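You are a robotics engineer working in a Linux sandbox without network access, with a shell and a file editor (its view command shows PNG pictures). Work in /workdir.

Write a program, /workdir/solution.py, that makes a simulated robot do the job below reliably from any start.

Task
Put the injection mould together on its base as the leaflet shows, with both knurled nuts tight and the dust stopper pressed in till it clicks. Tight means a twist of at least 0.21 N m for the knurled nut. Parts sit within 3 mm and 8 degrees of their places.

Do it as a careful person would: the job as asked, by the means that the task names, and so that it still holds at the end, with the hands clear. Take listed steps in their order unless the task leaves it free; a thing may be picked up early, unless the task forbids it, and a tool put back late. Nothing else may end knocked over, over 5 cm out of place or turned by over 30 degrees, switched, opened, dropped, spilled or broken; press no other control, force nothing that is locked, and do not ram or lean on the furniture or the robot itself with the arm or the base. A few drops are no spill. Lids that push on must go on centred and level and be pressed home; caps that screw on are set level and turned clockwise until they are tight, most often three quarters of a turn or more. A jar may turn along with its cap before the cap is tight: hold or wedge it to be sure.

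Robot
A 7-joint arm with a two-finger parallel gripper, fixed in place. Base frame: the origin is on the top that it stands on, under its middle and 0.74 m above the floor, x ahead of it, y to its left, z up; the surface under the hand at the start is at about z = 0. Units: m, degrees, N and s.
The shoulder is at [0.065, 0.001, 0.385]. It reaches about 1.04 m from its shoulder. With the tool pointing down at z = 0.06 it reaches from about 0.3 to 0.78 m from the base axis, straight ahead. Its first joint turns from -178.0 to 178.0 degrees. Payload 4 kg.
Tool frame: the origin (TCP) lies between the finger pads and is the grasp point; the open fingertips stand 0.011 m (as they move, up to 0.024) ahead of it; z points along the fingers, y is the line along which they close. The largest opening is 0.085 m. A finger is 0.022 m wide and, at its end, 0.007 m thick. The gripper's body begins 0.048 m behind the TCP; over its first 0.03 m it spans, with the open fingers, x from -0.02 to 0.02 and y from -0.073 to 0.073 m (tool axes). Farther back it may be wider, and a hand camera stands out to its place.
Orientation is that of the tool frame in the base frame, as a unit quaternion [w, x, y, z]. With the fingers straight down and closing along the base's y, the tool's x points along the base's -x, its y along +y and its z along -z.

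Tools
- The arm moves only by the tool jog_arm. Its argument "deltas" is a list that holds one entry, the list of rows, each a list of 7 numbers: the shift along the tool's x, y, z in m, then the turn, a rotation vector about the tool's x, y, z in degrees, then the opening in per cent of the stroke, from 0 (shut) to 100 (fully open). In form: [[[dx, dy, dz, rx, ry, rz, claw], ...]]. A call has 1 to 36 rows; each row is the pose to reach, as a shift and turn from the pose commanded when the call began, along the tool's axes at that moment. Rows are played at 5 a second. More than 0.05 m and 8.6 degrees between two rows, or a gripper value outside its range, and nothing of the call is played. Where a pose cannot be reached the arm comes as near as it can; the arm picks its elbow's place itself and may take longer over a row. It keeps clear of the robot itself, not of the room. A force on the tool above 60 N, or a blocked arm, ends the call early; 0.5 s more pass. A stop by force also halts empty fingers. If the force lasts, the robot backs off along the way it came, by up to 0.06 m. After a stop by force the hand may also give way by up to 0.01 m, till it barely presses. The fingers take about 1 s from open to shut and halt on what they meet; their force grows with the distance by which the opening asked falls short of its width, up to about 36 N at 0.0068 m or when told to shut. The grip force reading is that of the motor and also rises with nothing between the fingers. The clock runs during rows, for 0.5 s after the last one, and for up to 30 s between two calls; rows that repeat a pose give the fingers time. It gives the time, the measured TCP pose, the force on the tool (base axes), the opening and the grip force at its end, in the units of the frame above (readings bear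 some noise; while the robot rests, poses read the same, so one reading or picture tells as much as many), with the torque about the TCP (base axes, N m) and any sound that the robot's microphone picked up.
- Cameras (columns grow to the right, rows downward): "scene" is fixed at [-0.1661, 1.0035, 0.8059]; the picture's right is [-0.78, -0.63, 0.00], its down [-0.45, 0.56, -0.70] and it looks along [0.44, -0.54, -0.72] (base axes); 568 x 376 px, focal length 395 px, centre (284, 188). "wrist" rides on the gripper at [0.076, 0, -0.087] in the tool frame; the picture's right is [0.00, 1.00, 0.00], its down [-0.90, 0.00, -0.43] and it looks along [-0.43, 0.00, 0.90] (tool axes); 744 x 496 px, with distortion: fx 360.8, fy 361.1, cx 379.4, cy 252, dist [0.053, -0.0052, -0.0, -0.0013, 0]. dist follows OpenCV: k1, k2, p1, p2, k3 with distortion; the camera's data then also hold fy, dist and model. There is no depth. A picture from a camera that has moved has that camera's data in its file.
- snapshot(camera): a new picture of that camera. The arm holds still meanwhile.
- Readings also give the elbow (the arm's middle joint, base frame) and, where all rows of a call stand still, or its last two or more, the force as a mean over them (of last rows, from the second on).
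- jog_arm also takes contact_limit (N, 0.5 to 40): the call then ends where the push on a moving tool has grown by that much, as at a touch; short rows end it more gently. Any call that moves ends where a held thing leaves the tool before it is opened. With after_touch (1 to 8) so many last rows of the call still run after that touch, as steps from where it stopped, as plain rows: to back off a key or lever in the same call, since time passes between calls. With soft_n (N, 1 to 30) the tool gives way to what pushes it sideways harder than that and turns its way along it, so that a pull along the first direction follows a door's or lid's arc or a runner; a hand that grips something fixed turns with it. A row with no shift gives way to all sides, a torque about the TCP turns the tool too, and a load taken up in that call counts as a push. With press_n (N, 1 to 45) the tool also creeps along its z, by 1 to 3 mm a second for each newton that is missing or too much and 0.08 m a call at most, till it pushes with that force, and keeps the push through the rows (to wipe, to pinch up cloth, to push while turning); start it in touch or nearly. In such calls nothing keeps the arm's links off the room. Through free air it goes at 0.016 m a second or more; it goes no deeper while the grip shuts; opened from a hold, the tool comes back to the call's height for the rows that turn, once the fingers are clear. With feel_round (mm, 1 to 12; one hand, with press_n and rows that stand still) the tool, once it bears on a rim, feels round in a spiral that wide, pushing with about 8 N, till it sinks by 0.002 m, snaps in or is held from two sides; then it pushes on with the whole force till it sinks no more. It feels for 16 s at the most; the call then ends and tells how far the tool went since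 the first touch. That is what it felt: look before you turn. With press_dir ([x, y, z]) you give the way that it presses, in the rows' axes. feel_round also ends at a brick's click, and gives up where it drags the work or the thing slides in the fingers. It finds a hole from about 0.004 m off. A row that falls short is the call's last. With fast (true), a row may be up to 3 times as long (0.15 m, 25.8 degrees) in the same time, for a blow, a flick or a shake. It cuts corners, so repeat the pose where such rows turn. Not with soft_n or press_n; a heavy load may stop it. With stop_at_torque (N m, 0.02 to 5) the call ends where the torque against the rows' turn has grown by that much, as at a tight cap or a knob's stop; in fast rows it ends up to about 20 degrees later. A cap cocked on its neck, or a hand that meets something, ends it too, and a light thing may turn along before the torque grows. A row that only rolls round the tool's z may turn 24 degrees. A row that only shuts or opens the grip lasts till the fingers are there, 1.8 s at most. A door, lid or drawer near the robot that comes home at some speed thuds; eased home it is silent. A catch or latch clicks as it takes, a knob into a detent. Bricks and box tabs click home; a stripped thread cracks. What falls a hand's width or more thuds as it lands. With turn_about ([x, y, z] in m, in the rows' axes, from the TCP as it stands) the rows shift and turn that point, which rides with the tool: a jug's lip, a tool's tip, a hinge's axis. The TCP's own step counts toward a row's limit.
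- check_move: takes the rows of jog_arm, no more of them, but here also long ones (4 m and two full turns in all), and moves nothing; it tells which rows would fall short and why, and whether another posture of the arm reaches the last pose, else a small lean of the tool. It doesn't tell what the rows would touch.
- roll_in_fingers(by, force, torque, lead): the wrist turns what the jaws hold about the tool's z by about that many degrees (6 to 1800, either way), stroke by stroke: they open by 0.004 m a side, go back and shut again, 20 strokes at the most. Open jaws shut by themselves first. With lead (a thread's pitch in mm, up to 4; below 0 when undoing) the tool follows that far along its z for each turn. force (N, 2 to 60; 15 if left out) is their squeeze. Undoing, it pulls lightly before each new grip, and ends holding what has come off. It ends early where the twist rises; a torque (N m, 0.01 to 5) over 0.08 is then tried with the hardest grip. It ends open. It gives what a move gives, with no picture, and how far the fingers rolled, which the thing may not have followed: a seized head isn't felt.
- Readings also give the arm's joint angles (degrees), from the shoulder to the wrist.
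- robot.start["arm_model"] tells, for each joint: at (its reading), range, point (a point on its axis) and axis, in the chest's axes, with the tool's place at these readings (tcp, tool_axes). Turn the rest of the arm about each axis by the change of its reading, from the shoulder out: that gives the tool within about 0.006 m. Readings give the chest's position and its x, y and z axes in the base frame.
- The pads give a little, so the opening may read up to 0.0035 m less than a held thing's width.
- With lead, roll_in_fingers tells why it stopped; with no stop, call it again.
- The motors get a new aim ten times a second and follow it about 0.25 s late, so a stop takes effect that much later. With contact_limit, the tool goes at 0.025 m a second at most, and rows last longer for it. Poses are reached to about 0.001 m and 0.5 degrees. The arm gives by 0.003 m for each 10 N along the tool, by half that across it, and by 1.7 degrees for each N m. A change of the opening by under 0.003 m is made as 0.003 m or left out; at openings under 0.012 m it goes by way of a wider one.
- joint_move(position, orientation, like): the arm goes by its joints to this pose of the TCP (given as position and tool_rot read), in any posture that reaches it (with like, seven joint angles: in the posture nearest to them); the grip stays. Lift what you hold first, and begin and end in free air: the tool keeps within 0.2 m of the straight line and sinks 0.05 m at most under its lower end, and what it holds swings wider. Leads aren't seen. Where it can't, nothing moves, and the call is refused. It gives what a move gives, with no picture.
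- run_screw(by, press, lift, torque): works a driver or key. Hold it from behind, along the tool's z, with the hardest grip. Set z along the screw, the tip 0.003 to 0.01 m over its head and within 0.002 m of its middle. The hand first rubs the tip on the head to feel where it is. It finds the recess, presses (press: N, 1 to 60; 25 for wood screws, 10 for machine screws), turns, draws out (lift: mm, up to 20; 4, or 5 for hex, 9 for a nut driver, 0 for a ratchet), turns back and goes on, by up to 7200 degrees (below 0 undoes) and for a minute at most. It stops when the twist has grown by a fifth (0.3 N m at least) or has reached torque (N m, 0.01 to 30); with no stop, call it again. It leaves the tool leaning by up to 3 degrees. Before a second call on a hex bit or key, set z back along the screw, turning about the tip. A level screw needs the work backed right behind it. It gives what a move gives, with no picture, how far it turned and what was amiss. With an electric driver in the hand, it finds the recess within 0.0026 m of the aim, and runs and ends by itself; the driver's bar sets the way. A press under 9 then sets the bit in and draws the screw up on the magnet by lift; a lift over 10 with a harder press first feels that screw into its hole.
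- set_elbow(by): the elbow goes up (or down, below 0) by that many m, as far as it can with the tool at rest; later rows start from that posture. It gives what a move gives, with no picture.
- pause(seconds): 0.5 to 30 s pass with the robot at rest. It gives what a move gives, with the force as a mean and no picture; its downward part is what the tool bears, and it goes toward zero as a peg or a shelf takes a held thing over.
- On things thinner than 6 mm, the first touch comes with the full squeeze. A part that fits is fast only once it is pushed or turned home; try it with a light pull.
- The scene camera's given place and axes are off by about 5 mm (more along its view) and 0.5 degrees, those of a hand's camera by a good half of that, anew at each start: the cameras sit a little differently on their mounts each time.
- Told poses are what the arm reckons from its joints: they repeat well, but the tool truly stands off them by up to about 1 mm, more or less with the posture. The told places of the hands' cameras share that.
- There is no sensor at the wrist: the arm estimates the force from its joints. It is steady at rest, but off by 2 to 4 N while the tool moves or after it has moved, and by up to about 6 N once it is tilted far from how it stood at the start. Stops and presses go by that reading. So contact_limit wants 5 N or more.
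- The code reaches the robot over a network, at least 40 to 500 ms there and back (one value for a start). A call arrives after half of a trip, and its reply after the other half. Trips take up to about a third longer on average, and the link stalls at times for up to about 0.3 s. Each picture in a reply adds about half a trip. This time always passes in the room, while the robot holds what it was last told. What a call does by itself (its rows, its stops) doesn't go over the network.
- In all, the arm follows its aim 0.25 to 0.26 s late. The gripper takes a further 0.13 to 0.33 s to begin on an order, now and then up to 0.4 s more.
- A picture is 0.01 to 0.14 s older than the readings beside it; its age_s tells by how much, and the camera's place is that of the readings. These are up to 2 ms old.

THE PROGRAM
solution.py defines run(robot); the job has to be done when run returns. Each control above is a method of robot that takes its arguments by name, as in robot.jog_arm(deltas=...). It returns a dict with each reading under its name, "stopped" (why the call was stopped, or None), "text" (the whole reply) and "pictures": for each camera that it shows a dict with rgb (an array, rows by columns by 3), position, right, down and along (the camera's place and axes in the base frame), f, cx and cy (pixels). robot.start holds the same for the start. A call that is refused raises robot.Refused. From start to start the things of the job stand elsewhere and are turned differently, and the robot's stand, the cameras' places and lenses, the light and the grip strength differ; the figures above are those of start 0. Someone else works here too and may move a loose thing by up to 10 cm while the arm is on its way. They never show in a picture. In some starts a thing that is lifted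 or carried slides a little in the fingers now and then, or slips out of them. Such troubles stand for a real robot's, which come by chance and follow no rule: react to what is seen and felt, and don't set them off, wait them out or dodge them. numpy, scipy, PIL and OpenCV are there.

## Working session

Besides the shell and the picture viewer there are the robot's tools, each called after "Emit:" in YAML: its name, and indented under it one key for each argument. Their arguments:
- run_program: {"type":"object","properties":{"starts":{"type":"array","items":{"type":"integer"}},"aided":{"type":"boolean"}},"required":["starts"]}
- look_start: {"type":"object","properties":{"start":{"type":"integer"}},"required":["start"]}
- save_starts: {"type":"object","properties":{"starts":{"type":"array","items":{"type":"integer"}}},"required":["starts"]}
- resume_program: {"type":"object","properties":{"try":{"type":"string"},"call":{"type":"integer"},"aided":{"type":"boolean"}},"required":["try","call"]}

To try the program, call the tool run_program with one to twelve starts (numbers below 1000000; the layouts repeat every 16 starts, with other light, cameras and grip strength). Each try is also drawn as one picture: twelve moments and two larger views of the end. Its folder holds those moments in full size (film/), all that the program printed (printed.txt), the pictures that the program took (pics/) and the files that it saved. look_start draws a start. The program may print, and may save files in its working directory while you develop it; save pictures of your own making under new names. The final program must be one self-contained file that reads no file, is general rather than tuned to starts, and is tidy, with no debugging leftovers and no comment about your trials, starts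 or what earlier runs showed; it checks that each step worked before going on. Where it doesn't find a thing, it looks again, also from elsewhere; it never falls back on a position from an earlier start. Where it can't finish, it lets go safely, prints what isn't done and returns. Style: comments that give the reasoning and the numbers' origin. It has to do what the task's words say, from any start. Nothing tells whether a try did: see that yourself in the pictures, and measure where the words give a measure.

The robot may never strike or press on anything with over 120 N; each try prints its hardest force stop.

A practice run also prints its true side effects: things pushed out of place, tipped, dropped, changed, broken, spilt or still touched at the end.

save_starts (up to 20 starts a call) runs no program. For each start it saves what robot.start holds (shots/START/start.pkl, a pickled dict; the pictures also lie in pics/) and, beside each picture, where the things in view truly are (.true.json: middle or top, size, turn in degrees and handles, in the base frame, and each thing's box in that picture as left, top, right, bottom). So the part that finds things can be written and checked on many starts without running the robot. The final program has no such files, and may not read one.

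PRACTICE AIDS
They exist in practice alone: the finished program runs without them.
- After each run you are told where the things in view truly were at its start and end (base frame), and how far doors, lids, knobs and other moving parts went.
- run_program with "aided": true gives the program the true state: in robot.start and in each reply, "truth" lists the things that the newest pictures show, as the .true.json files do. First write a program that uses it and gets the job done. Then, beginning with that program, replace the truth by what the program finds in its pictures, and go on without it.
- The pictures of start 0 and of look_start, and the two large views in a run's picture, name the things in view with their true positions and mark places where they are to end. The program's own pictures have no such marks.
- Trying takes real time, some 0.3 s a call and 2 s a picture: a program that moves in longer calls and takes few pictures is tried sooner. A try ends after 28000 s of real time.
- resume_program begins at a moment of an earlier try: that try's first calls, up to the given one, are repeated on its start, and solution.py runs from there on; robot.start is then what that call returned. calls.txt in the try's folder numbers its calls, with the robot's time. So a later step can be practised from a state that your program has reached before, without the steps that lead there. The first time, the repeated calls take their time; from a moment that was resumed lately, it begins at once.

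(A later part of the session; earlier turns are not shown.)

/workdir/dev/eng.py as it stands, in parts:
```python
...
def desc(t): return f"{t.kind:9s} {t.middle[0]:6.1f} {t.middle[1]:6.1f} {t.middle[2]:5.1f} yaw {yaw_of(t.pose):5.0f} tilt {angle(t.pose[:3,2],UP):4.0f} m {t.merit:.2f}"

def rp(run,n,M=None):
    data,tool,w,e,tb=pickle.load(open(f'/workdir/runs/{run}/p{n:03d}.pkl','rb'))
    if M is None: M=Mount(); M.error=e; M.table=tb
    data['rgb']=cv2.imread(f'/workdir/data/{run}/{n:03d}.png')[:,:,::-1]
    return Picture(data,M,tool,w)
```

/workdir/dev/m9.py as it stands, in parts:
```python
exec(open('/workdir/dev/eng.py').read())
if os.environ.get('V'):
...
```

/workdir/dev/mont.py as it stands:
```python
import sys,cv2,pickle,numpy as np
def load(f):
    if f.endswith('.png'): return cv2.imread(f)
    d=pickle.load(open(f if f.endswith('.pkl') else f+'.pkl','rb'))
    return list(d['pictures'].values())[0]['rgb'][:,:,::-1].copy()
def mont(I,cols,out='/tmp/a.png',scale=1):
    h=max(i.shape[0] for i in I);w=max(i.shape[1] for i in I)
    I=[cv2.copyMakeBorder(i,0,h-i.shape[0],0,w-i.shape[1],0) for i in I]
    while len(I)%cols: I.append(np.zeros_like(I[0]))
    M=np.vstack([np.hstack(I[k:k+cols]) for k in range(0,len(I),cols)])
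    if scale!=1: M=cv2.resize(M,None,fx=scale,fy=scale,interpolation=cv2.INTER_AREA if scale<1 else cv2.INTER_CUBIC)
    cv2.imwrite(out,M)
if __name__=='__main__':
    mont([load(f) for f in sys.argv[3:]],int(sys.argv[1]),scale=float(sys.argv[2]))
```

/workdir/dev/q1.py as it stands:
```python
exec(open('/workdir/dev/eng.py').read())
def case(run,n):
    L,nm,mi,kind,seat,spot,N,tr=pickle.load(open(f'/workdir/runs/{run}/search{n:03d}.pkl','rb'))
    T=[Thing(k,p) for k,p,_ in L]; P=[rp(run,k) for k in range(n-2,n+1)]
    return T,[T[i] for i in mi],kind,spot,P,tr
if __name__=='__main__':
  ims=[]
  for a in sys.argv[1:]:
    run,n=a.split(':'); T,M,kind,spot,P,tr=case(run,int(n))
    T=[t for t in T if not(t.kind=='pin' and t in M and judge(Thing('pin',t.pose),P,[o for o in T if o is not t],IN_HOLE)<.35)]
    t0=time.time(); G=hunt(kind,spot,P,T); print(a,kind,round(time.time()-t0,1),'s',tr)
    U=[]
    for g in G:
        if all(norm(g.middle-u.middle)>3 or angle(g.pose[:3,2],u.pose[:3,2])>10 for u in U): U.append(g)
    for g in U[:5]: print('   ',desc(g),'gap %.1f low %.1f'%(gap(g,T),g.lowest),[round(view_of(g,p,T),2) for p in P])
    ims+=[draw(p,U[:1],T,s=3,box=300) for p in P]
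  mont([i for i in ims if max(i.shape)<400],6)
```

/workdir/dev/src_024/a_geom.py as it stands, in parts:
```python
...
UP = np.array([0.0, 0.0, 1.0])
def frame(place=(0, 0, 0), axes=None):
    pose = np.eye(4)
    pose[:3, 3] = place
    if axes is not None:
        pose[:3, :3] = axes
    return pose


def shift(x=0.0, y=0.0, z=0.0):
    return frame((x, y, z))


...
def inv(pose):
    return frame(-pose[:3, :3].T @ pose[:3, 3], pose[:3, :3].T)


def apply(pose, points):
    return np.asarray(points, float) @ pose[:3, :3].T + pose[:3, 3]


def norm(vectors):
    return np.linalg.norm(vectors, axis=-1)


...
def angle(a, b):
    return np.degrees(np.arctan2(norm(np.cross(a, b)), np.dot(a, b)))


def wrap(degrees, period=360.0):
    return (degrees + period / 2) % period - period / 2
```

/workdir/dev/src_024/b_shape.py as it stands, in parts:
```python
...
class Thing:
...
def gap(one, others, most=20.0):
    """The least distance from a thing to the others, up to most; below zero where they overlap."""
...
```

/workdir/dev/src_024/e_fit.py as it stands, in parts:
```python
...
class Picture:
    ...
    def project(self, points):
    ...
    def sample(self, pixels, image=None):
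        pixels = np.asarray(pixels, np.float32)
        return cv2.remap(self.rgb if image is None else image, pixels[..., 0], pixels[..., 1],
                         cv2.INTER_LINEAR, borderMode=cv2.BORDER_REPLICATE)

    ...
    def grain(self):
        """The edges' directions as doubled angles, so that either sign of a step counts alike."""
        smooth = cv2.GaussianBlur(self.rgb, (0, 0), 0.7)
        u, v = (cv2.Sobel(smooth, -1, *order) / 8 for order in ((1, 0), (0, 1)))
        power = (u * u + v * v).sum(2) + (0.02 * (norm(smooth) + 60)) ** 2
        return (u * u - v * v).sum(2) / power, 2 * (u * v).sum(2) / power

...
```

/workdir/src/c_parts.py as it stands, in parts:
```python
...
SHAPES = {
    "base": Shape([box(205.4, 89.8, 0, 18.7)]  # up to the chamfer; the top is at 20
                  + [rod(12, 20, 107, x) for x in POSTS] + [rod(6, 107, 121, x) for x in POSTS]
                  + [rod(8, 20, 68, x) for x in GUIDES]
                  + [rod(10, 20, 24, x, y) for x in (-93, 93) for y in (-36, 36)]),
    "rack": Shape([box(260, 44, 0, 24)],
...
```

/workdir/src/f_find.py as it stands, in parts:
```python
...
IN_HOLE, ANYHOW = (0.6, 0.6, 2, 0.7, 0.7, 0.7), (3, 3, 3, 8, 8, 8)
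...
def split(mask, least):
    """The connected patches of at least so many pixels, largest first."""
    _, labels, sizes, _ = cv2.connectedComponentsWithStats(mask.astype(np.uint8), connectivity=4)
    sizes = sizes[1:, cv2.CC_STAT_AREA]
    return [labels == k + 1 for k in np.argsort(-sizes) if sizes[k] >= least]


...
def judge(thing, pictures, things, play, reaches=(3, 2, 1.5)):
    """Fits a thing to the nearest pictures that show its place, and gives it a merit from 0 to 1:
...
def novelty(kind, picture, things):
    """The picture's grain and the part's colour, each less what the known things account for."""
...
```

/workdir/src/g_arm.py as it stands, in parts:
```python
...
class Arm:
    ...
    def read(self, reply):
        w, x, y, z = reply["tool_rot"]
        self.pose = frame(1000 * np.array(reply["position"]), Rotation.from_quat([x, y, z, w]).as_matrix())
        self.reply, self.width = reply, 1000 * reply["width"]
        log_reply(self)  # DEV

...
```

```bash
cd /workdir && cat > dev/z.py <<'E'
exec(open('/workdir/dev/eng.py').read())
# z.py RUN x,y,z radius cols pics...
run=sys.argv[1]; c=np.array(eval(sys.argv[2]),float); r=float(sys.argv[3]); ims=[]
for n in sys.argv[5:]:
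    p=rp(run,int(n)); u=p.project(c[None])[0]; k=int(r*p.focal[0]/norm(p.eye-c))
    im=(255*(np.clip(p.rgb[:,:,::-1],0,255)/255)**.8).astype(np.uint8)
    im=cv2.resize(cv2.getRectSubPix(im,(2*k,2*k),tuple(u)),(400,400),interpolation=cv2.INTER_CUBIC); cv2.putText(im,n,(3,16),0,.6,(0,0,255),1); ims.append(im)
mont(ims,int(sys.argv[4]))
E
python dev/z.py 032_start8 425,-75,45 80 4 61 62 63 74 75 76 79 80 84 85 130 131; grep -v '^      \.' runs/032_start18/log.txt | grep -v 'refit\|   mould\|   held\|   ends\|last look' | awk '/===== pin/{f=1} f' | cut -c1-130 | head -120
```

```text
===== pin (-20, -11, 26)
 plan pin       407.3  -52.3  47.9 yaw -128 tilt   0 m 0.53 (array([351.6 ,  -8.61, 385.25,   0.04,   0.  ,  11.99,  15.12]), 6, 1
 plan pin       407.0  -52.0  48.0 yaw -128 tilt   0 m 0.61 (array([351.23,  -8.62, 385.26,   0.1 ,   0.  ,  11.92,  15.12]), 6, 1
   grasp 5.9 tilt 0
!! trouble the pin slipped from the fingers [407.6 -52.2 126. ] 510.6
   search pin [407. -52.  98.] pictures to 59 []
   gone insert    311.8   16.3  10.0 yaw  118 tilt   0 m 0.20
   stray pin       416.5  -43.5  47.8 yaw   52 tilt  21 m 0.56 False
   searched ['pin       333.4 -146.4  47.9 yaw -128 tilt   0 m 0.48', 'pin       382.9  -83.6  48.0 yaw -128 tilt   0 m 0.56', 'pi
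 plan pin       416.5  -43.5  47.8 yaw   52 tilt  21 m 0.56 (array([504.97,  10.78, 321.79,  -4.  ,  19.97,  58.78,  21.43]), 6, 1
 plan pin       416.8  -43.2  47.8 yaw   52 tilt  21 m 0.59 (array([504.52,  10.91, 321.88,  -4.  ,  20.1 ,  58.65,  21.51]), 6, 1
   grasp 5.9 tilt 36
   down [-0.16 -0.38 -0.4 ] False
   seated 0.59 0.57 [ 0.03 -0.02 -0.3 ]
===== pin (-20, 11, 26)
 plan pin       383.3  -83.0  47.9 yaw -128 tilt   0 m 0.51 (array([335.91, -14.16, 385.24,  -0.09,   0.  ,   9.48,  20.69]), 6, 1
 plan pin       382.4  -83.5  47.9 yaw -128 tilt   0 m 0.60 (array([335.  , -14.41, 385.25,   0.04,   0.  ,   9.31,  20.92]), 6, 1
   grasp 5.9 tilt 0
   DROP A pin [382. -84.  61.]
!! trouble the pin slipped from the fingers [384.6 -83.4 125.6] 647.2
   search pin [382. -84.  98.] pictures to 70 []
   hole pin       382.7  -83.2  48.3 yaw -128 tilt   0 m 0.58
   searched ['pin       333.2 -146.2  47.9 yaw -128 tilt   0 m 0.60', 'pin       357.8 -114.8  48.8 yaw -128 tilt   0 m 0.54', 'pi
 plan pin       382.7  -83.2  48.3 yaw -128 tilt   0 m 0.58 (array([337.08, -14.27, 385.58,  -0.04,   0.  ,  10.01,  20.9 ]), 6, 1
 plan pin       381.9  -83.0  48.3 yaw -128 tilt   0 m 0.63 (array([336.08, -14.31, 385.59,   0.01,   0.  ,   9.82,  20.93]), 6, 1
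   grasp 5.9 tilt 0
   down [ 0.36 -0.1  -0.24] False
   seated 0.66 0.57 [ 0.03 -0.04  0.46]
===== pin (20, -11, 26)
 plan pin       357.8 -114.5  48.8 yaw -128 tilt   0 m 0.64 (array([318.88, -20.97, 386.15,  -0.06,   0.  ,   6.95,  27.5 ]), 6, 1
 plan pin       357.6 -114.9  48.8 yaw -128 tilt   0 m 0.62 (array([319.01, -21.14, 386.15,   0.03,   0.  ,   7.  ,  27.65]), 6, 1
   grasp 5.9 tilt 0
   down [0.26 0.73 0.53] False
   seated 0.59 0.57 [0.02 0.05 0.05]
===== pin (20, 11, 26)
 plan pin       332.2 -146.5  47.9 yaw -128 tilt   0 m 0.62 (array([307.07, -28.17, 385.26,  -0.14,   0.  ,   4.95,   4.7 ]), 6, 1
 plan pin       332.1 -146.0  48.0 yaw -128 tilt   0 m 0.69 (array([306.58, -28.27, 385.26,   0.01,   0.  ,   4.85,   4.78]), 6, 1
   grasp 5.9 tilt 0
   DROP B pin [470. 112. 131.]
!! trouble the pin slipped from the fingers [468.1 112.2 197.4] 811.0
   search pin [470. 112. 169.] pictures to 88 []
   search pin [ 339. -138.   13.] pictures to 91 []
   searched []
!! trouble there is no pin in sight [ 274.6 -520.5  339.8] 928.9
   search pin [ 339. -139.   13.] pictures to 104 []
   searched []
!! trouble there is no pin in sight [  87.9 -562.5  339.9] 1019.5
   search pin [ 339. -139.   13.] pictures to 117 []
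   hole pin       472.3  155.0  65.5 yaw   45 tilt   1 m 0.43
   searched ['pin       472.3  155.0  65.5 yaw   45 tilt   1 m 0.43']
===== retainer (0, 0, 32)
 plan retainer  464.2  299.6   4.8 yaw  127 tilt   0 m 0.85 (array([503.12,  36.71, 332.11,  -0.29,   0.  ,  27.93, -89.57]), 56, 
 plan retainer  463.5  301.2   4.8 yaw  127 tilt   0 m 0.88 (array([503.48,  36.88, 332.15,  -0.25,   0.  ,  27.98, -89.78]), 56, 
   grasp 55.9 tilt 0
   DROP C retainer [466. 133. 108.]
!! trouble the retainer slipped from the fingers [466.5 133.8 130.7] 1151.5
   search retainer [466. 133. 113.] pictures to 136 []
   toppled pin       444.4  126.8  64.0 yaw   45 tilt   0 m 0.23
   toppled pin       487.7  139.4  64.3 yaw   45 tilt   0 m 0.22
   toppled pin       472.6  155.5  64.0 yaw   45 tilt   0 m 0.29
   searched []
!! trouble there is no retainer in sight [230.4 536.7 339.9] 1229.2
   search pin [472. 155.  64.] pictures to 149 []
   toppled pin       459.9  111.5  64.2 yaw   45 tilt   0 m 0.29
   gone pin       482.9   82.9  38.0 yaw   -0 tilt   0 m 0.30
   stray pin       456.5  124.6  57.9 yaw  137 tilt  37 m 0.49 False
   search pin [ 339. -139.   12.] pictures to 152 []
   stray pin       456.5  124.6  57.9 yaw  137 tilt  37 m 0.49 True
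   searched ['pin       -46.1 -215.4  38.0 yaw   -0 tilt   0 m 0.35', 'pin       456.5  124.6  57.9 yaw  137 tilt  37 m 0.49']
   search pin [483.  83.  38.] pictures to 165 []
   stray pin       469.1  102.0  64.3 yaw  -45 tilt  22 m 0.65 False
   stray pin       480.0  143.7  31.2 yaw  134 tilt  62 m 0.48 False
   stray pin       458.5  123.8  57.8 yaw  139 tilt  35 m 0.41 True
   searched ['pin       -46.1 -215.4  38.0 yaw   -0 tilt   0 m 0.35', 'pin       469.1  102.0  64.3 yaw  -45 tilt  22 m 0.65', 'pi
 plan pin       469.1  102.0  64.3 yaw  -45 tilt  22 m 0.65 (array([550.55,  -4.8 , 342.64,   4.  , -24.11,  65.95, -29.26]), 6, 1
   gone nut       408.6  206.9   7.8 yaw   -0 tilt   0 m 0.00
 plan pin       469.8  101.0  64.2 yaw  -45 tilt  23 m 0.64 (array([579.07,  -7.3 , 310.91,   4.  , -26.61,  75.9 , -27.4 ]), 6, 1
   grasp 5.9 tilt 45
   down [ 0.02 -0.54  0.98] False
   seated 0.58 0.57 [-0.31 -0.01  0.14]
 plan pin       458.4  123.9  57.8 yaw  139 tilt  36 m 0.49 (array([347.75,  57.07, 274.18,  -4.  ,  87.13,  46.47,  -4.63]), 6, 1
   gone pin       479.2  144.2  31.2 yaw  134 tilt  63 m 0.10
   gone pin       457.6  122.6  57.9 yaw  137 tilt  35 m 0.26
 plan pin       -46.1 -215.4  38.0 yaw   -0 tilt   0 m 0.35 (array([ 285.23, -116.79,  372.19,    0.39,    0.  ,    5.99,   -3.24]
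   gone pin       -46.6 -215.9  38.0 yaw   -0 tilt   0 m 0.08
!! trouble the pin is not where it seemed to be [ -53.2 -227.4  134.9] 1586.4
   search pin [ -47. -216.   38.] pictures to 176 []
   search pin [458. 123.  58.] pictures to 179 []
   gone nut       312.2  283.0  15.2 yaw   44 tilt  94 m 0.00
   stray pin       476.6  121.2  33.2 yaw  -40 tilt  81 m 0.48 False
   search pin [ 339. -139.   12.] pictures to 182 []
   stray pin       476.6  121.2  33.2 yaw  -40 tilt  81 m 0.48 True
   searched ['pin       476.6  121.2  33.2 yaw  -40 tilt  81 m 0.48']
 plan pin       476.6  121.2  33.2 yaw  -40 tilt  81 m 0.48 (array([619.72,  -7.54, 246.95,   4.  , -28.28,  84.21, -27.9 ]), 6, 1
 plan pin       475.4  122.4  33.5 yaw -177 tilt  89 m 0.67 (array([519.36,   1.65, 340.19,   4.  , -19.28,  48.2 , -35.15]), 6, 1
   grasp 5.9 tilt 23
   set down 0.0 pin       568.5   44.8   5.0 yaw  179 tilt  93 m 0.50
 plan pin       568.6   44.7   4.7 yaw  179 tilt  93 m 0.50 (array([311.4 ,   8.33, 264.  ,  -4.  ,  -3.82, -51.88,  -7.28]), 6, 1
 plan pin       568.2   44.0   5.6 yaw  171 tilt  91 m 0.47 (array([305.52,   7.43, 271.85,  -4.  ,  -1.6 , -50.16,  -6.91]), 6, 1
   grasp 5.9 tilt 38
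   set down 0.5 pin       510.6    0.3  38.5 yaw -120 tilt   0 m 0.63
 plan pin       510.6    0.3  38.0 yaw -120 tilt   0 m 0.63 (array([453.31,  -0.08, 375.32,   0.17,   0.  ,  25.34,   0.08]), 6, 1
   gone nut       412.3  208.5   8.0 yaw   -0 tilt   0 m 0.11
 plan pin       510.3   -0.4  38.0 yaw -120 tilt   0 m 0.65 (array([452.73,  -0.14, 375.33,   0.13,   0.  ,  25.21,   0.14]), 6, 1
   grasp 5.9 tilt 0
!! trouble the place for the pin is taken [381.7 225.2  95.2] 2082.9
   down [1.14 0.05 9.57] False
   felt [ 4.48 -1.36  8.55] 
   untangle [2.9, 37.4, -9.4, 116.5, -16.5, 25.3, 94.5] None [389.02   9.77 432.98   4.   -23.19  24.    99.84]
!! trouble the arm did not get there [445.1 136.2 137.8] 2185.6
   down [-2.9   1.    9.11] False
   felt [-15.33  13.   -27.89] 
   untangle [-2.5, 55.4, 25.0, 136.2, -126.6, 65.9, 172.5] None [289.48 -21.14 327.13   4.    42.94 -47.53  12.16]
   set down -7.1 pin       509.9   -0.3  30.9 yaw   30 tilt   0 m 0.55
   search pin [510.  -0.  38.] pictures to 217 []
   hole pin       443.9  126.6  69.1 yaw   45 tilt   0 m 0.49
   stray pin       549.0   22.4   4.7 yaw -149 tilt  94 m 0.45 True
   search pin [ 339. -139.   12.] pictures to 220 []
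   search pin [444. 127.  64.] pictures to 223 []
   gone pin       443.1  126.7  69.1 yaw   45 tilt   0 m 0.23
```

View /tmp/a.png

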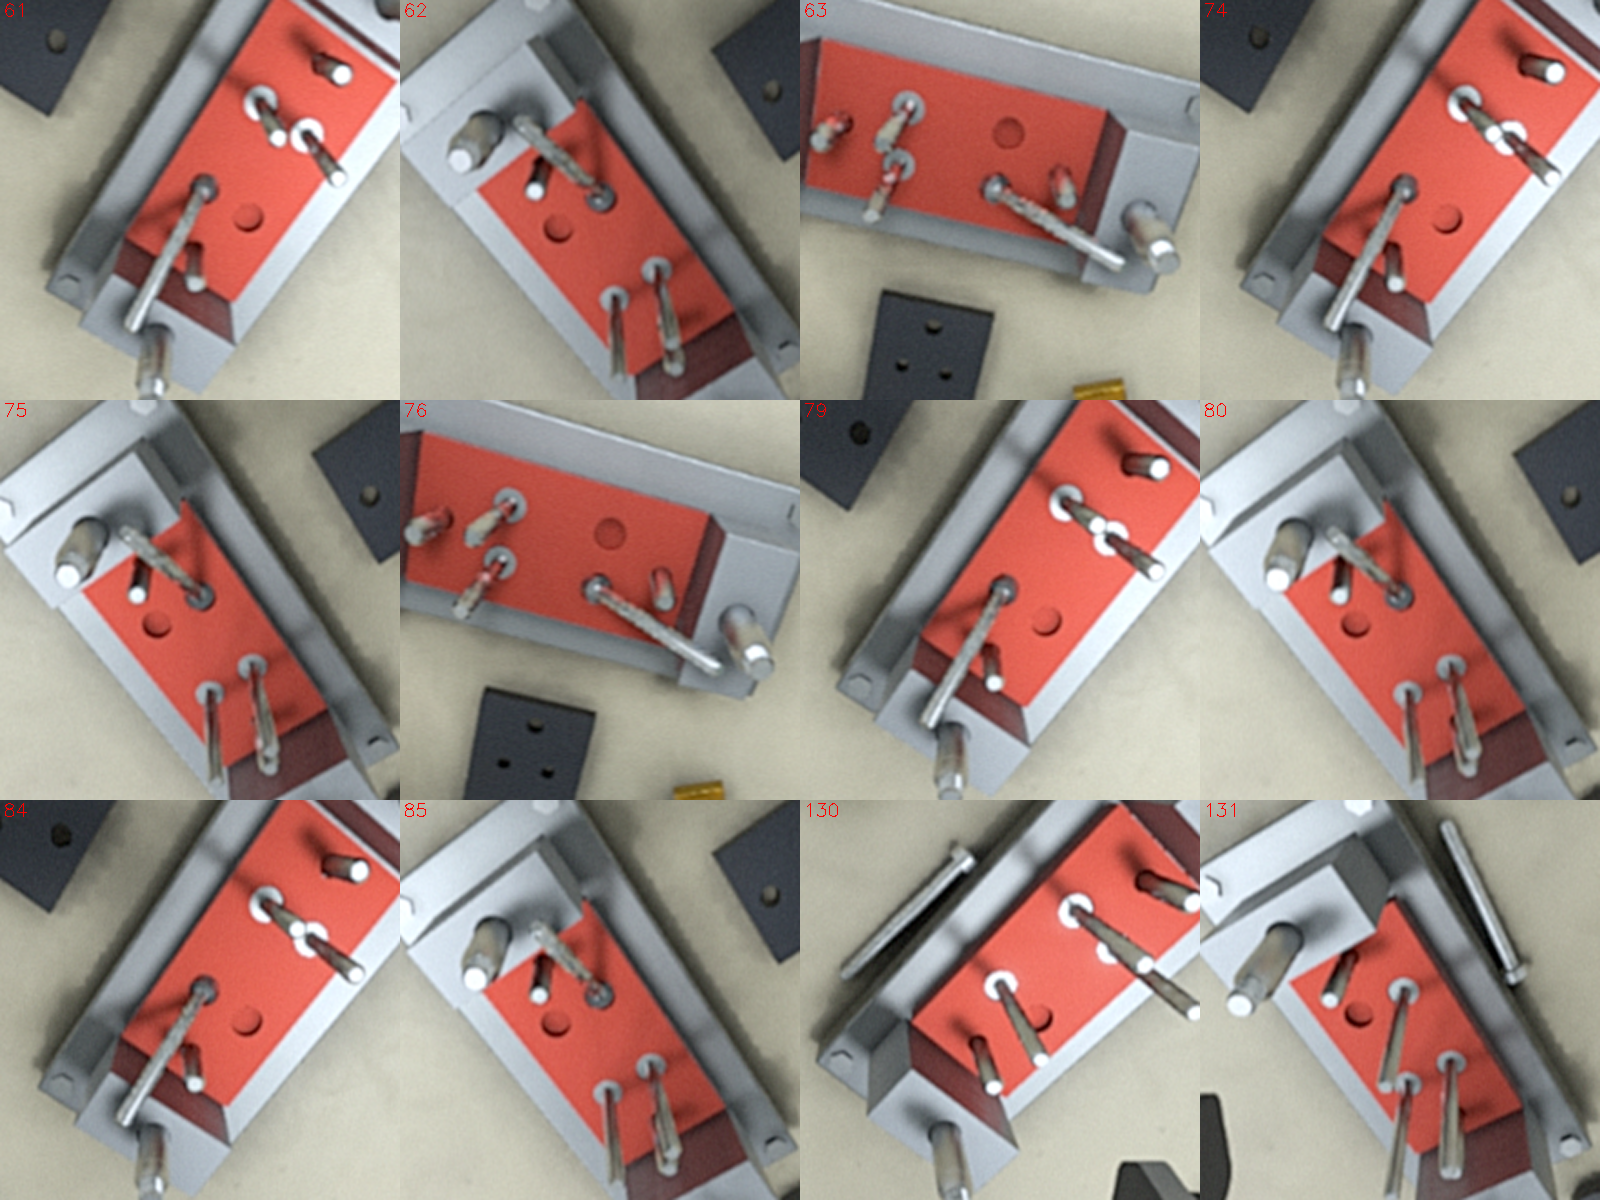

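```bash
cd /workdir && for r in runs/02[3-7]_* runs/030*; do grep -H 'trouble.*slipped' $r/log.txt | cut -c6-130; done; ls -d runs/02[3-7]_* runs/030* | wc -l; python dev/z.py 032_start18 465,130,45 110 4 86 87 88 134 135 136 147 148; for f in runs/*/search*.pkl; do python - "$f" <<'E'
import sys,pickle,os
L=pickle.load(open(sys.argv[1],'rb'))
if L[3]=='pin' and os.path.exists('/workdir/data/%s/%03d.png'%(sys.argv[1].split('/')[1],L[6])): print(sys.argv[1].split('/')[1]+':%d'%L[6],end=' ')
E
done
```

```text
023_start18/log.txt:!! trouble the ring slipped from the fingers [ 496.  -100.7  130.5] 1381.4
023_start21/log.txt:!! trouble the core slipped from the fingers [302.2 -87.7  73.5] 663.7
023_start21/log.txt:!! trouble the insert slipped from the fingers [ 518.1 -186.2  172.4] 832.6
023_start23/log.txt:!! trouble the ejector slipped from the fingers [340.6 301.4 163.2] 193.1
024_start31/log.txt:!! trouble the ejector slipped from the fingers [ 434.5 -167.6  175.3] 656.5
025_start29/log.txt:!! trouble the core slipped from the fingers [429.3   0.2  44.1] 784.7
026_start56/log.txt:!! trouble the stopper slipped from the fingers [ 454.6 -267.3   51. ] 1499.0
027_start55/log.txt:!! trouble the ejector slipped from the fingers [238.1 338.6  72.9] 245.4
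027_start62/log.txt:!! trouble the spacer slipped from the fingers [545.7 237.4 208. ] 152.0
027_start63/log.txt:!! trouble the insert slipped from the fingers [ 637.7 -342.2  175.4] 712.8
027_start63/log.txt:!! trouble the nut slipped from the fingers [435.4 -35.8  47.8] 951.9
027_start70/log.txt:!! trouble the insert slipped from the fingers [ 317.2 -196.    56.2] 790.4
027_start70/log.txt:!! trouble the insert slipped from the fingers [ 328.9 -169.   149. ] 843.9
027_start70/log.txt:!! trouble the stopper slipped from the fingers [ 649.9 -198.3   54.7] 1581.9
34
018_start0:68 018_start2:69 018_start4:55 018_start4:59 018_start4:63 018_start4:67 018_start4:71 018_start4:75 019_start8:41 019_start8:54 019_start8:65 019_start8:80 019_start8:92 019_start8:115 021_start2:69 021_start2:130 021_start2:135 021_start8:66 021_start8:69 021_start8:96 021_start8:110 021_start8:113 021_start8:126 021_start8:139 021_start8:153 021_start8:156 021_start8:169 021_start8:182 023_start19:35 026_start52:55 026_start52:58 031_start18:54 031_start18:57 031_start18:60 031_start18:85 031_start18:98 031_start18:111 031_start18:124 031_start18:137 031_start18:150 031_start18:163 031_start18:176 031_start18:189 031_start18:202 031_start18:215 031_start18:228 031_start18:241 031_start19:45 031_start25:39 031_start25:66 031_start27:81 031_start31:50 031_start31:53 031_start31:70 031_start31:73 031_start31:143 031_start31:156 031_start31:170 031_start31:173 031_start31:176 031_start31:181 031_start31:187 031_start48:65 032_start18:59 032_start18:70 032_start18:88 032_start18:91 032_start18:104 032_start18:117 032_start18:149 032_start18:152 032_start18:165 032_start18:176 032_start18:179 032_start18:182 032_start18:217 032_start18:220 032_start18:223 032_start18:236 032_start18:239 032_start18:257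 032_start18:260 032_start18:263 032_start18:280 032_start18:289 032_start18:292 032_start18:315 032_start18:324 032_start18:334 032_start18:338 032_start18:343 032_start18:346 032_start18:359 032_start18:392 032_start18:395 032_start18:408 032_start18:424 032_start19:45 032_start27:86 032_start4:38 032_start6:45 032_start6:70 032_start8:63 032_start8:66 032_start8:71 032_start8:76 032_start8:81 032_start8:86 032_start8:89 032_start8:124 032_start8:132 032_start8:137 032_start8:141 032_start8:145 032_start8:148 032_start8:151 032_start8:165 032_start8:168 032_start8:171 032_start8:185 032_start8:188 032_start8:191 032_start8:195 032_start8:198 032_start8:202 032_start8:205 032_start8:208 032_start8:222 032_start8:225 032_start8:228 
```

View /tmp/a.png

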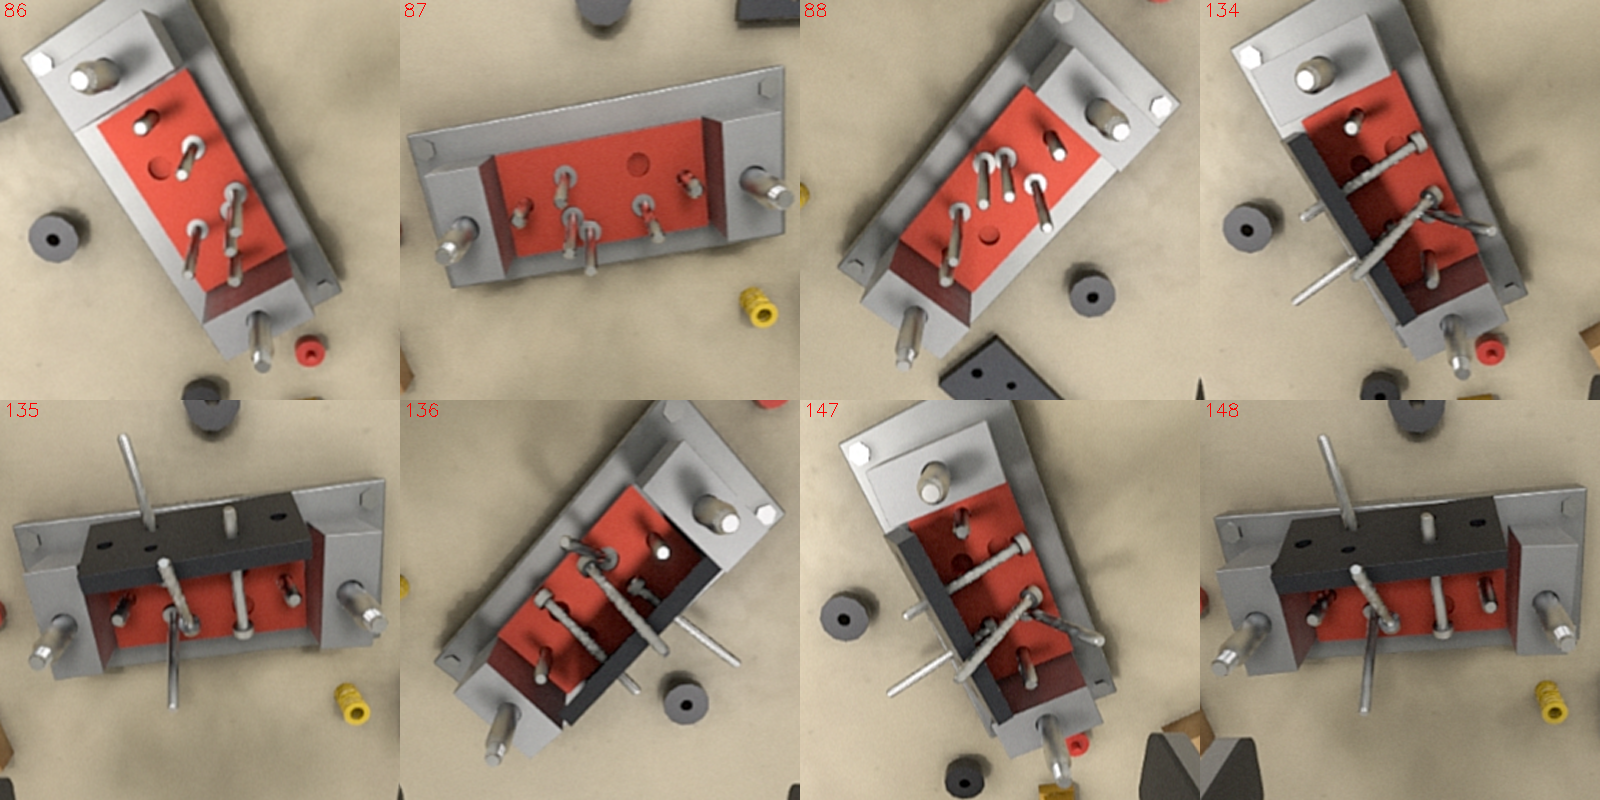

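```bash
cd /workdir && cat > dev/q3.py <<'E'
exec(open('/workdir/dev/q1.py').read().split("if __name__")[0])
def pin_guesses(spot, pictures, things):
    random, half = np.random.default_rng(0), SHAPES["pin"].high[2] / 2
    fields = [novelty("pin", picture, things) for picture in pictures]

    def score(ends, fields):
        total = 0
        for picture, field in zip(pictures, fields):
            head, tip = picture.project(ends[:, :1]), picture.project(ends[:, 1:])
            along = (tip - head) / (norm(tip - head)[..., None] + 1e-6)
            aside = along[..., ::-1] * (1, -1) * 3 * picture.focal / apply(inv(picture.pose), ends.mean(1))[:, None, 2:]
            axis, (u, v) = head + np.linspace(0, 1, 14)[:, None] * (tip - head), np.moveaxis(along, -1, 0)
            flanks = [picture.sample(axis + side * aside, field) for side in (1, -1)]
            both = np.minimum(*(grain[..., 0] * (v * v - u * u) - grain[..., 1] * 2 * u * v for grain in flanks))
            total = total + np.sqrt(np.maximum(both.mean(1), 0) * np.minimum(norm(tip - head)[:, 0] / 40, 1) + 0.02)
        return total * (ends[..., 2].min(1) > 0)

    def sized(ends):
        way = ends[:, 1:] - ends[:, :1]
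        return ends.mean(1, keepdims=True) + way * [[-half], [half]] / norm(way)[..., None]

    blurred = [cv2.GaussianBlur(field, (0, 0), 2) for field in fields]
    best = []
    for level in range(3, 76, 2):
        middles = spot * (1, 1, 0) + random.uniform((-130, -130, level), (130, 130, level), (30000, 1, 3))
        way = random.normal(size=middles.shape)
        ends = sized(middles + way * [[-1], [1]])
        ends[..., 2] = np.clip(ends[..., 2], 2, 2 * level - 2)
        ends = sized(ends)
        best.append(ends[np.argsort(-score(ends, blurred))[:15]])
    best = np.vstack(best)
    for jitter in np.geomspace(4, 0.5, 16):
        tries = best[:, None] + jitter * (random.normal(size=(len(best), 50, 2, 3))
                + random.normal(size=(len(best), 50, 1, 1)) * np.diff(best, axis=1)[:, None] / 30) * (np.arange(50) > 0)[:, None, None]
        tries = sized(tries.reshape(-1, 2, 3))
        scores = score(tries, blurred if jitter > 2 else fields).reshape(len(best), -1)
        best = tries.reshape(len(best), -1, 2, 3)[np.arange(len(best)), scores.argmax(1)]
    kept=[]
    for s, ends in sorted(zip(scores.max(1), best), key=lambda x: -x[0]):
        if len(kept) < 15 and all(min(abs(ends - o).max(), abs(ends[::-1] - o).max()) > 4 for _, o in kept): kept.append((s, ends))
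    G = []
    for s, ends in kept:
        for head, tip in (ends, ends[::-1]):
            pose = frame(head, Rotation.align_vectors([tip - head], [UP])[0].as_matrix())
            for z in (-6, -3, 0, 3, 6):
                G.append(Thing("pin", pose @ shift(z=z))); G[-1].s = s
    return G
def one(a):
    run,n=a.split(':'); T,M,kind,spot,P,tr=case(run,int(n))
    T=[t for t in T if not(t.kind=='pin' and (t.lean>5 or judge(Thing('pin',t.pose),P,[o for o in T if o is not t],IN_HOLE)<.35))]
    t0=time.time(); G=pin_guesses(spot,P,T); t1=time.time()
    for g in G: judge(g,P,T,ANYHOW,(3,2,1.5))
    out=[f'{a} {t1-t0:.1f} {time.time()-t1:.1f} s known {sum(t.kind=="pin" for t in T)} '+str([(np.round(1000*np.array(c)).tolist(),t) for c,y,t in tr if t>3])]
    U=[]
    for g in sorted(G,key=lambda g:-g.merit):
        if all(norm(g.middle-u.middle)>12 or abs(wrap(angle(g.pose[:3,2],u.pose[:3,2]),180))>10 for u in U): U.append(g)
    for g in U[:3]: out.append('    '+desc(g)+' s %.2f gap %.1f low %.1f'%(g.s,gap(g,T),g.lowest))
    return '\n'.join(out)
if __name__=='__main__':
    import multiprocessing as mp, warnings; warnings.simplefilter('ignore'); cv2.setNumThreads(1)
    with mp.get_context('fork').Pool() as pool:
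        for o in pool.imap(one,sys.argv[1:]): print(o)
E
nproc; OMP_NUM_THREADS=1 python dev/q3.py 032_start8:{63,71,81,86,124,145,191} 032_start18:{59,88,217} 031_start18:{54,85} 018_start4:{55,63} 019_start8:{41,54} 021_start8:{66,96} 031_start31:{50,70,143}
```

```text
2
032_start8:63 17.9 7.5 s known 2 []
    pin        450.6  -46.2   7.6 yaw    63 tilt  110 m 0.33 s 2.10 gap 0.2 low -7.3
    pin        440.4  -35.8  12.1 yaw    62 tilt  109 m 0.31 s 2.09 gap 1.9 low -2.2
    pin        452.3  -48.0  14.3 yaw    52 tilt   98 m 0.28 s 2.12 gap 0.2 low 6.6
032_start8:71 17.9 8.1 s known 2 []
    pin        438.3  -33.7  13.8 yaw    64 tilt  112 m 0.32 s 2.02 gap 2.2 low -2.2
    pin        446.8  -42.3  11.9 yaw    60 tilt  107 m 0.30 s 2.04 gap 0.9 low -1.0
    pin        496.2  -92.1  14.6 yaw    40 tilt   84 m 0.30 s 2.03 gap -0.0 low 4.9
032_start8:81 16.7 7.6 s known 2 []
    pin        450.6  -46.6   7.6 yaw    62 tilt  109 m 0.31 s 2.03 gap 0.1 low -6.8
    pin        453.1  -49.6   0.4 yaw    50 tilt   96 m 0.30 s 2.02 gap -0.7 low -6.0
    pin        494.8  -90.4  14.4 yaw    59 tilt  103 m 0.30 s 2.06 gap 0.8 low 3.7
032_start8:86 17.2 7.4 s known 2 []
    pin        449.8  -46.1   7.4 yaw    63 tilt  111 m 0.32 s 1.98 gap -0.1 low -7.9
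    pin        435.4  -31.4  15.6 yaw    66 tilt  115 m 0.32 s 1.96 gap 1.8 low -2.0
    pin        452.3  -49.2   0.7 yaw    46 tilt   91 m 0.31 s 1.96 gap -1.2 low -4.5
032_start8:124 16.8 5.7 s known 0 []
    pin        751.0 -105.6   3.5 yaw    77 tilt   93 m 0.37 s 2.38 gap 0.2 low -1.1
    pin        689.2  -83.5   5.7 yaw    72 tilt   90 m 0.36 s 2.39 gap 0.1 low -0.1
    pin        734.4  -99.5   5.2 yaw    67 tilt   89 m 0.36 s 2.40 gap 0.1 low -1.5
032_start8:145 16.4 7.9 s known 3 []
    pin        449.9  -39.0   7.6 yaw    40 tilt   90 m 0.53 s 2.56 gap 1.1 low 1.4
    pin        448.2  -37.5   5.9 yaw    51 tilt  100 m 0.48 s 2.57 gap 1.8 low -3.2
    pin        458.0  -49.1   5.8 yaw    39 tilt   88 m 0.39 s 2.56 gap 0.2 low -1.4
032_start8:191 15.9 6.8 s known 3 []
    pin        450.1  -41.7  17.2 yaw    53 tilt  106 m 0.43 s 2.25 gap 3.2 low 4.7
    pin        446.2  -36.9  14.0 yaw    59 tilt  122 m 0.41 s 2.28 gap 4.9 low -8.0
    pin        451.4  -41.7   9.5 yaw    41 tilt   89 m 0.41 s 2.25 gap 4.8 low 2.6
032_start18:59 15.7 7.3 s known 3 []
    pin        473.1   69.4   1.9 yaw   -47 tilt   95 m 0.40 s 2.46 gap 0.7 low -3.7
    pin        463.3   58.4   3.1 yaw   -45 tilt   91 m 0.34 s 2.45 gap 0.7 low -2.4
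    pin        463.3   56.1   9.1 yaw   -50 tilt  101 m 0.32 s 2.40 gap 2.3 low -0.3
032_start18:88 15.7 6.9 s known 3 []
    pin        526.4  122.2  19.2 yaw   -41 tilt   84 m 0.30 s 2.28 gap 0.6 low 9.4
    pin        525.8  121.7  12.9 yaw   -56 tilt  100 m 0.29 s 2.25 gap 0.5 low 4.3
    pin        473.7   69.1  15.4 yaw   -38 tilt   83 m 0.28 s 2.23 gap 0.2 low 5.2
032_start18:217 15.7 6.6 s known 1 []
    pin        550.2   20.1   4.2 yaw   -69 tilt   97 m 0.55 s 2.36 gap 20.0 low -2.9
    pin        542.4   16.4  14.7 yaw   -87 tilt  110 m 0.36 s 2.33 gap 20.0 low -0.5
    pin        418.0  -86.1   2.9 yaw   -35 tilt   86 m 0.36 s 2.45 gap 1.5 low -5.9
031_start18:54 15.9 6.6 s known 3 []
    pin        389.1 -125.6  17.2 yaw   -37 tilt   89 m 0.28 s 2.31 gap 2.1 low 10.6
    pin        378.8 -138.6  16.5 yaw   -39 tilt   92 m 0.27 s 2.31 gap 2.2 low 11.6
    pin        410.5  -97.5  11.4 yaw   -46 tilt  101 m 0.26 s 2.31 gap 2.6 low 1.8
031_start18:85 16.0 5.7 s known 0 []
    pin        404.7 -103.3   7.1 yaw   -42 tilt   95 m 0.35 s 2.49 gap 2.0 low 1.3
    pin        382.5 -131.5   6.5 yaw   -43 tilt   95 m 0.34 s 2.48 gap 2.0 low 0.5
    pin        390.8 -121.1   5.7 yaw   -43 tilt   95 m 0.33 s 2.48 gap 1.7 low -0.5
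018_start4:55 16.2 6.2 s known 0 []
    pin        634.0 -162.5   2.2 yaw    29 tilt   90 m 0.54 s 2.56 gap 20.0 low -3.6
    pin        635.2 -162.7   6.5 yaw    31 tilt  102 m 0.49 s 2.48 gap 20.0 low -3.5
    pin        639.7 -163.1  14.8 yaw    27 tilt  115 m 0.48 s 2.41 gap 20.0 low -3.0
018_start4:63 16.7 6.9 s known 3 []
    pin        634.0 -162.8   4.2 yaw    32 tilt   97 m 0.53 s 2.53 gap 20.0 low -2.9
    pin        636.8 -165.2  16.0 yaw    38 tilt  116 m 0.45 s 2.38 gap 20.0 low -2.7
    pin        632.7 -160.0   5.5 yaw    28 tilt   86 m 0.44 s 2.46 gap 20.0 low -2.9
019_start8:41 17.7 8.1 s known 2 []
    pin        449.7  -45.8  10.4 yaw    59 tilt  106 m 0.32 s 2.03 gap 0.0 low -1.9
    pin        439.7  -35.4  14.9 yaw    59 tilt  107 m 0.29 s 2.03 gap 1.9 low 1.9
    pin        482.9  -79.3  -1.5 yaw    48 tilt   93 m 0.29 s 2.00 gap -0.6 low -6.4
019_start8:54 17.6 6.2 s known 0 []
    pin        775.1 -114.7  -0.5 yaw    69 tilt   90 m 0.42 s 2.33 gap -0.0 low -6.7
    pin        762.7 -110.3   0.3 yaw    65 tilt   88 m 0.38 s 2.34 gap -0.0 low -6.8
    pin        709.9  -90.8   4.3 yaw    85 tilt   95 m 0.37 s 2.36 gap 0.7 low -2.0
021_start8:66 15.3 7.6 s known 1 []
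    pin        449.4  -45.6  11.8 yaw    57 tilt  103 m 0.29 s 1.76 gap -0.3 low 1.3
    pin        435.6  -34.2  26.1 yaw    16 tilt   58 m 0.29 s 1.76 gap -0.3 low 1.0
    pin        440.2  -37.4  30.9 yaw    60 tilt  111 m 0.27 s 1.82 gap 2.5 low 15.1
021_start8:96 15.8 5.6 s known 0 []
    pin        740.6 -102.3   0.8 yaw    72 tilt   90 m 0.39 s 2.39 gap -0.6 low -5.0
    pin        728.0  -97.6   2.6 yaw    62 tilt   87 m 0.36 s 2.40 gap -0.2 low -5.3
    pin        677.9  -79.5   4.0 yaw    64 tilt   88 m 0.36 s 2.40 gap -0.1 low -3.5
031_start31:50 14.7 6.7 s known 3 []
    pin        463.4 -131.6  -0.1 yaw    42 tilt   87 m 0.31 s 2.03 gap -1.4 low -8.1
    pin        472.6 -140.6   1.0 yaw    46 tilt   90 m 0.30 s 2.03 gap -1.8 low -4.7
    pin        447.7 -114.4  13.7 yaw    56 tilt  102 m 0.29 s 2.04 gap 0.1 low 3.5
031_start31:70 14.5 6.9 s known 3 []
    pin        452.2 -119.0  10.5 yaw    59 tilt  106 m 0.31 s 2.09 gap -0.3 low -1.9
    pin        490.7 -157.3  10.7 yaw    65 tilt  108 m 0.31 s 2.08 gap 0.8 low -3.1
    pin        448.8 -115.4  22.0 yaw    46 tilt   91 m 0.29 s 2.06 gap 0.3 low 16.8
031_start31:143 12.0 4.0 s known 2 []
    pin        498.3 -165.4   0.4 yaw    46 tilt   90 m 0.35 s 2.42 gap -0.6 low -5.4
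    pin        696.9 -197.4  -1.2 yaw    52 tilt   95 m 0.34 s 2.32 gap -0.7 low -6.9
    pin        679.3 -179.7  -1.9 yaw    49 tilt   95 m 0.34 s 2.34 gap -0.3 low -8.0
```

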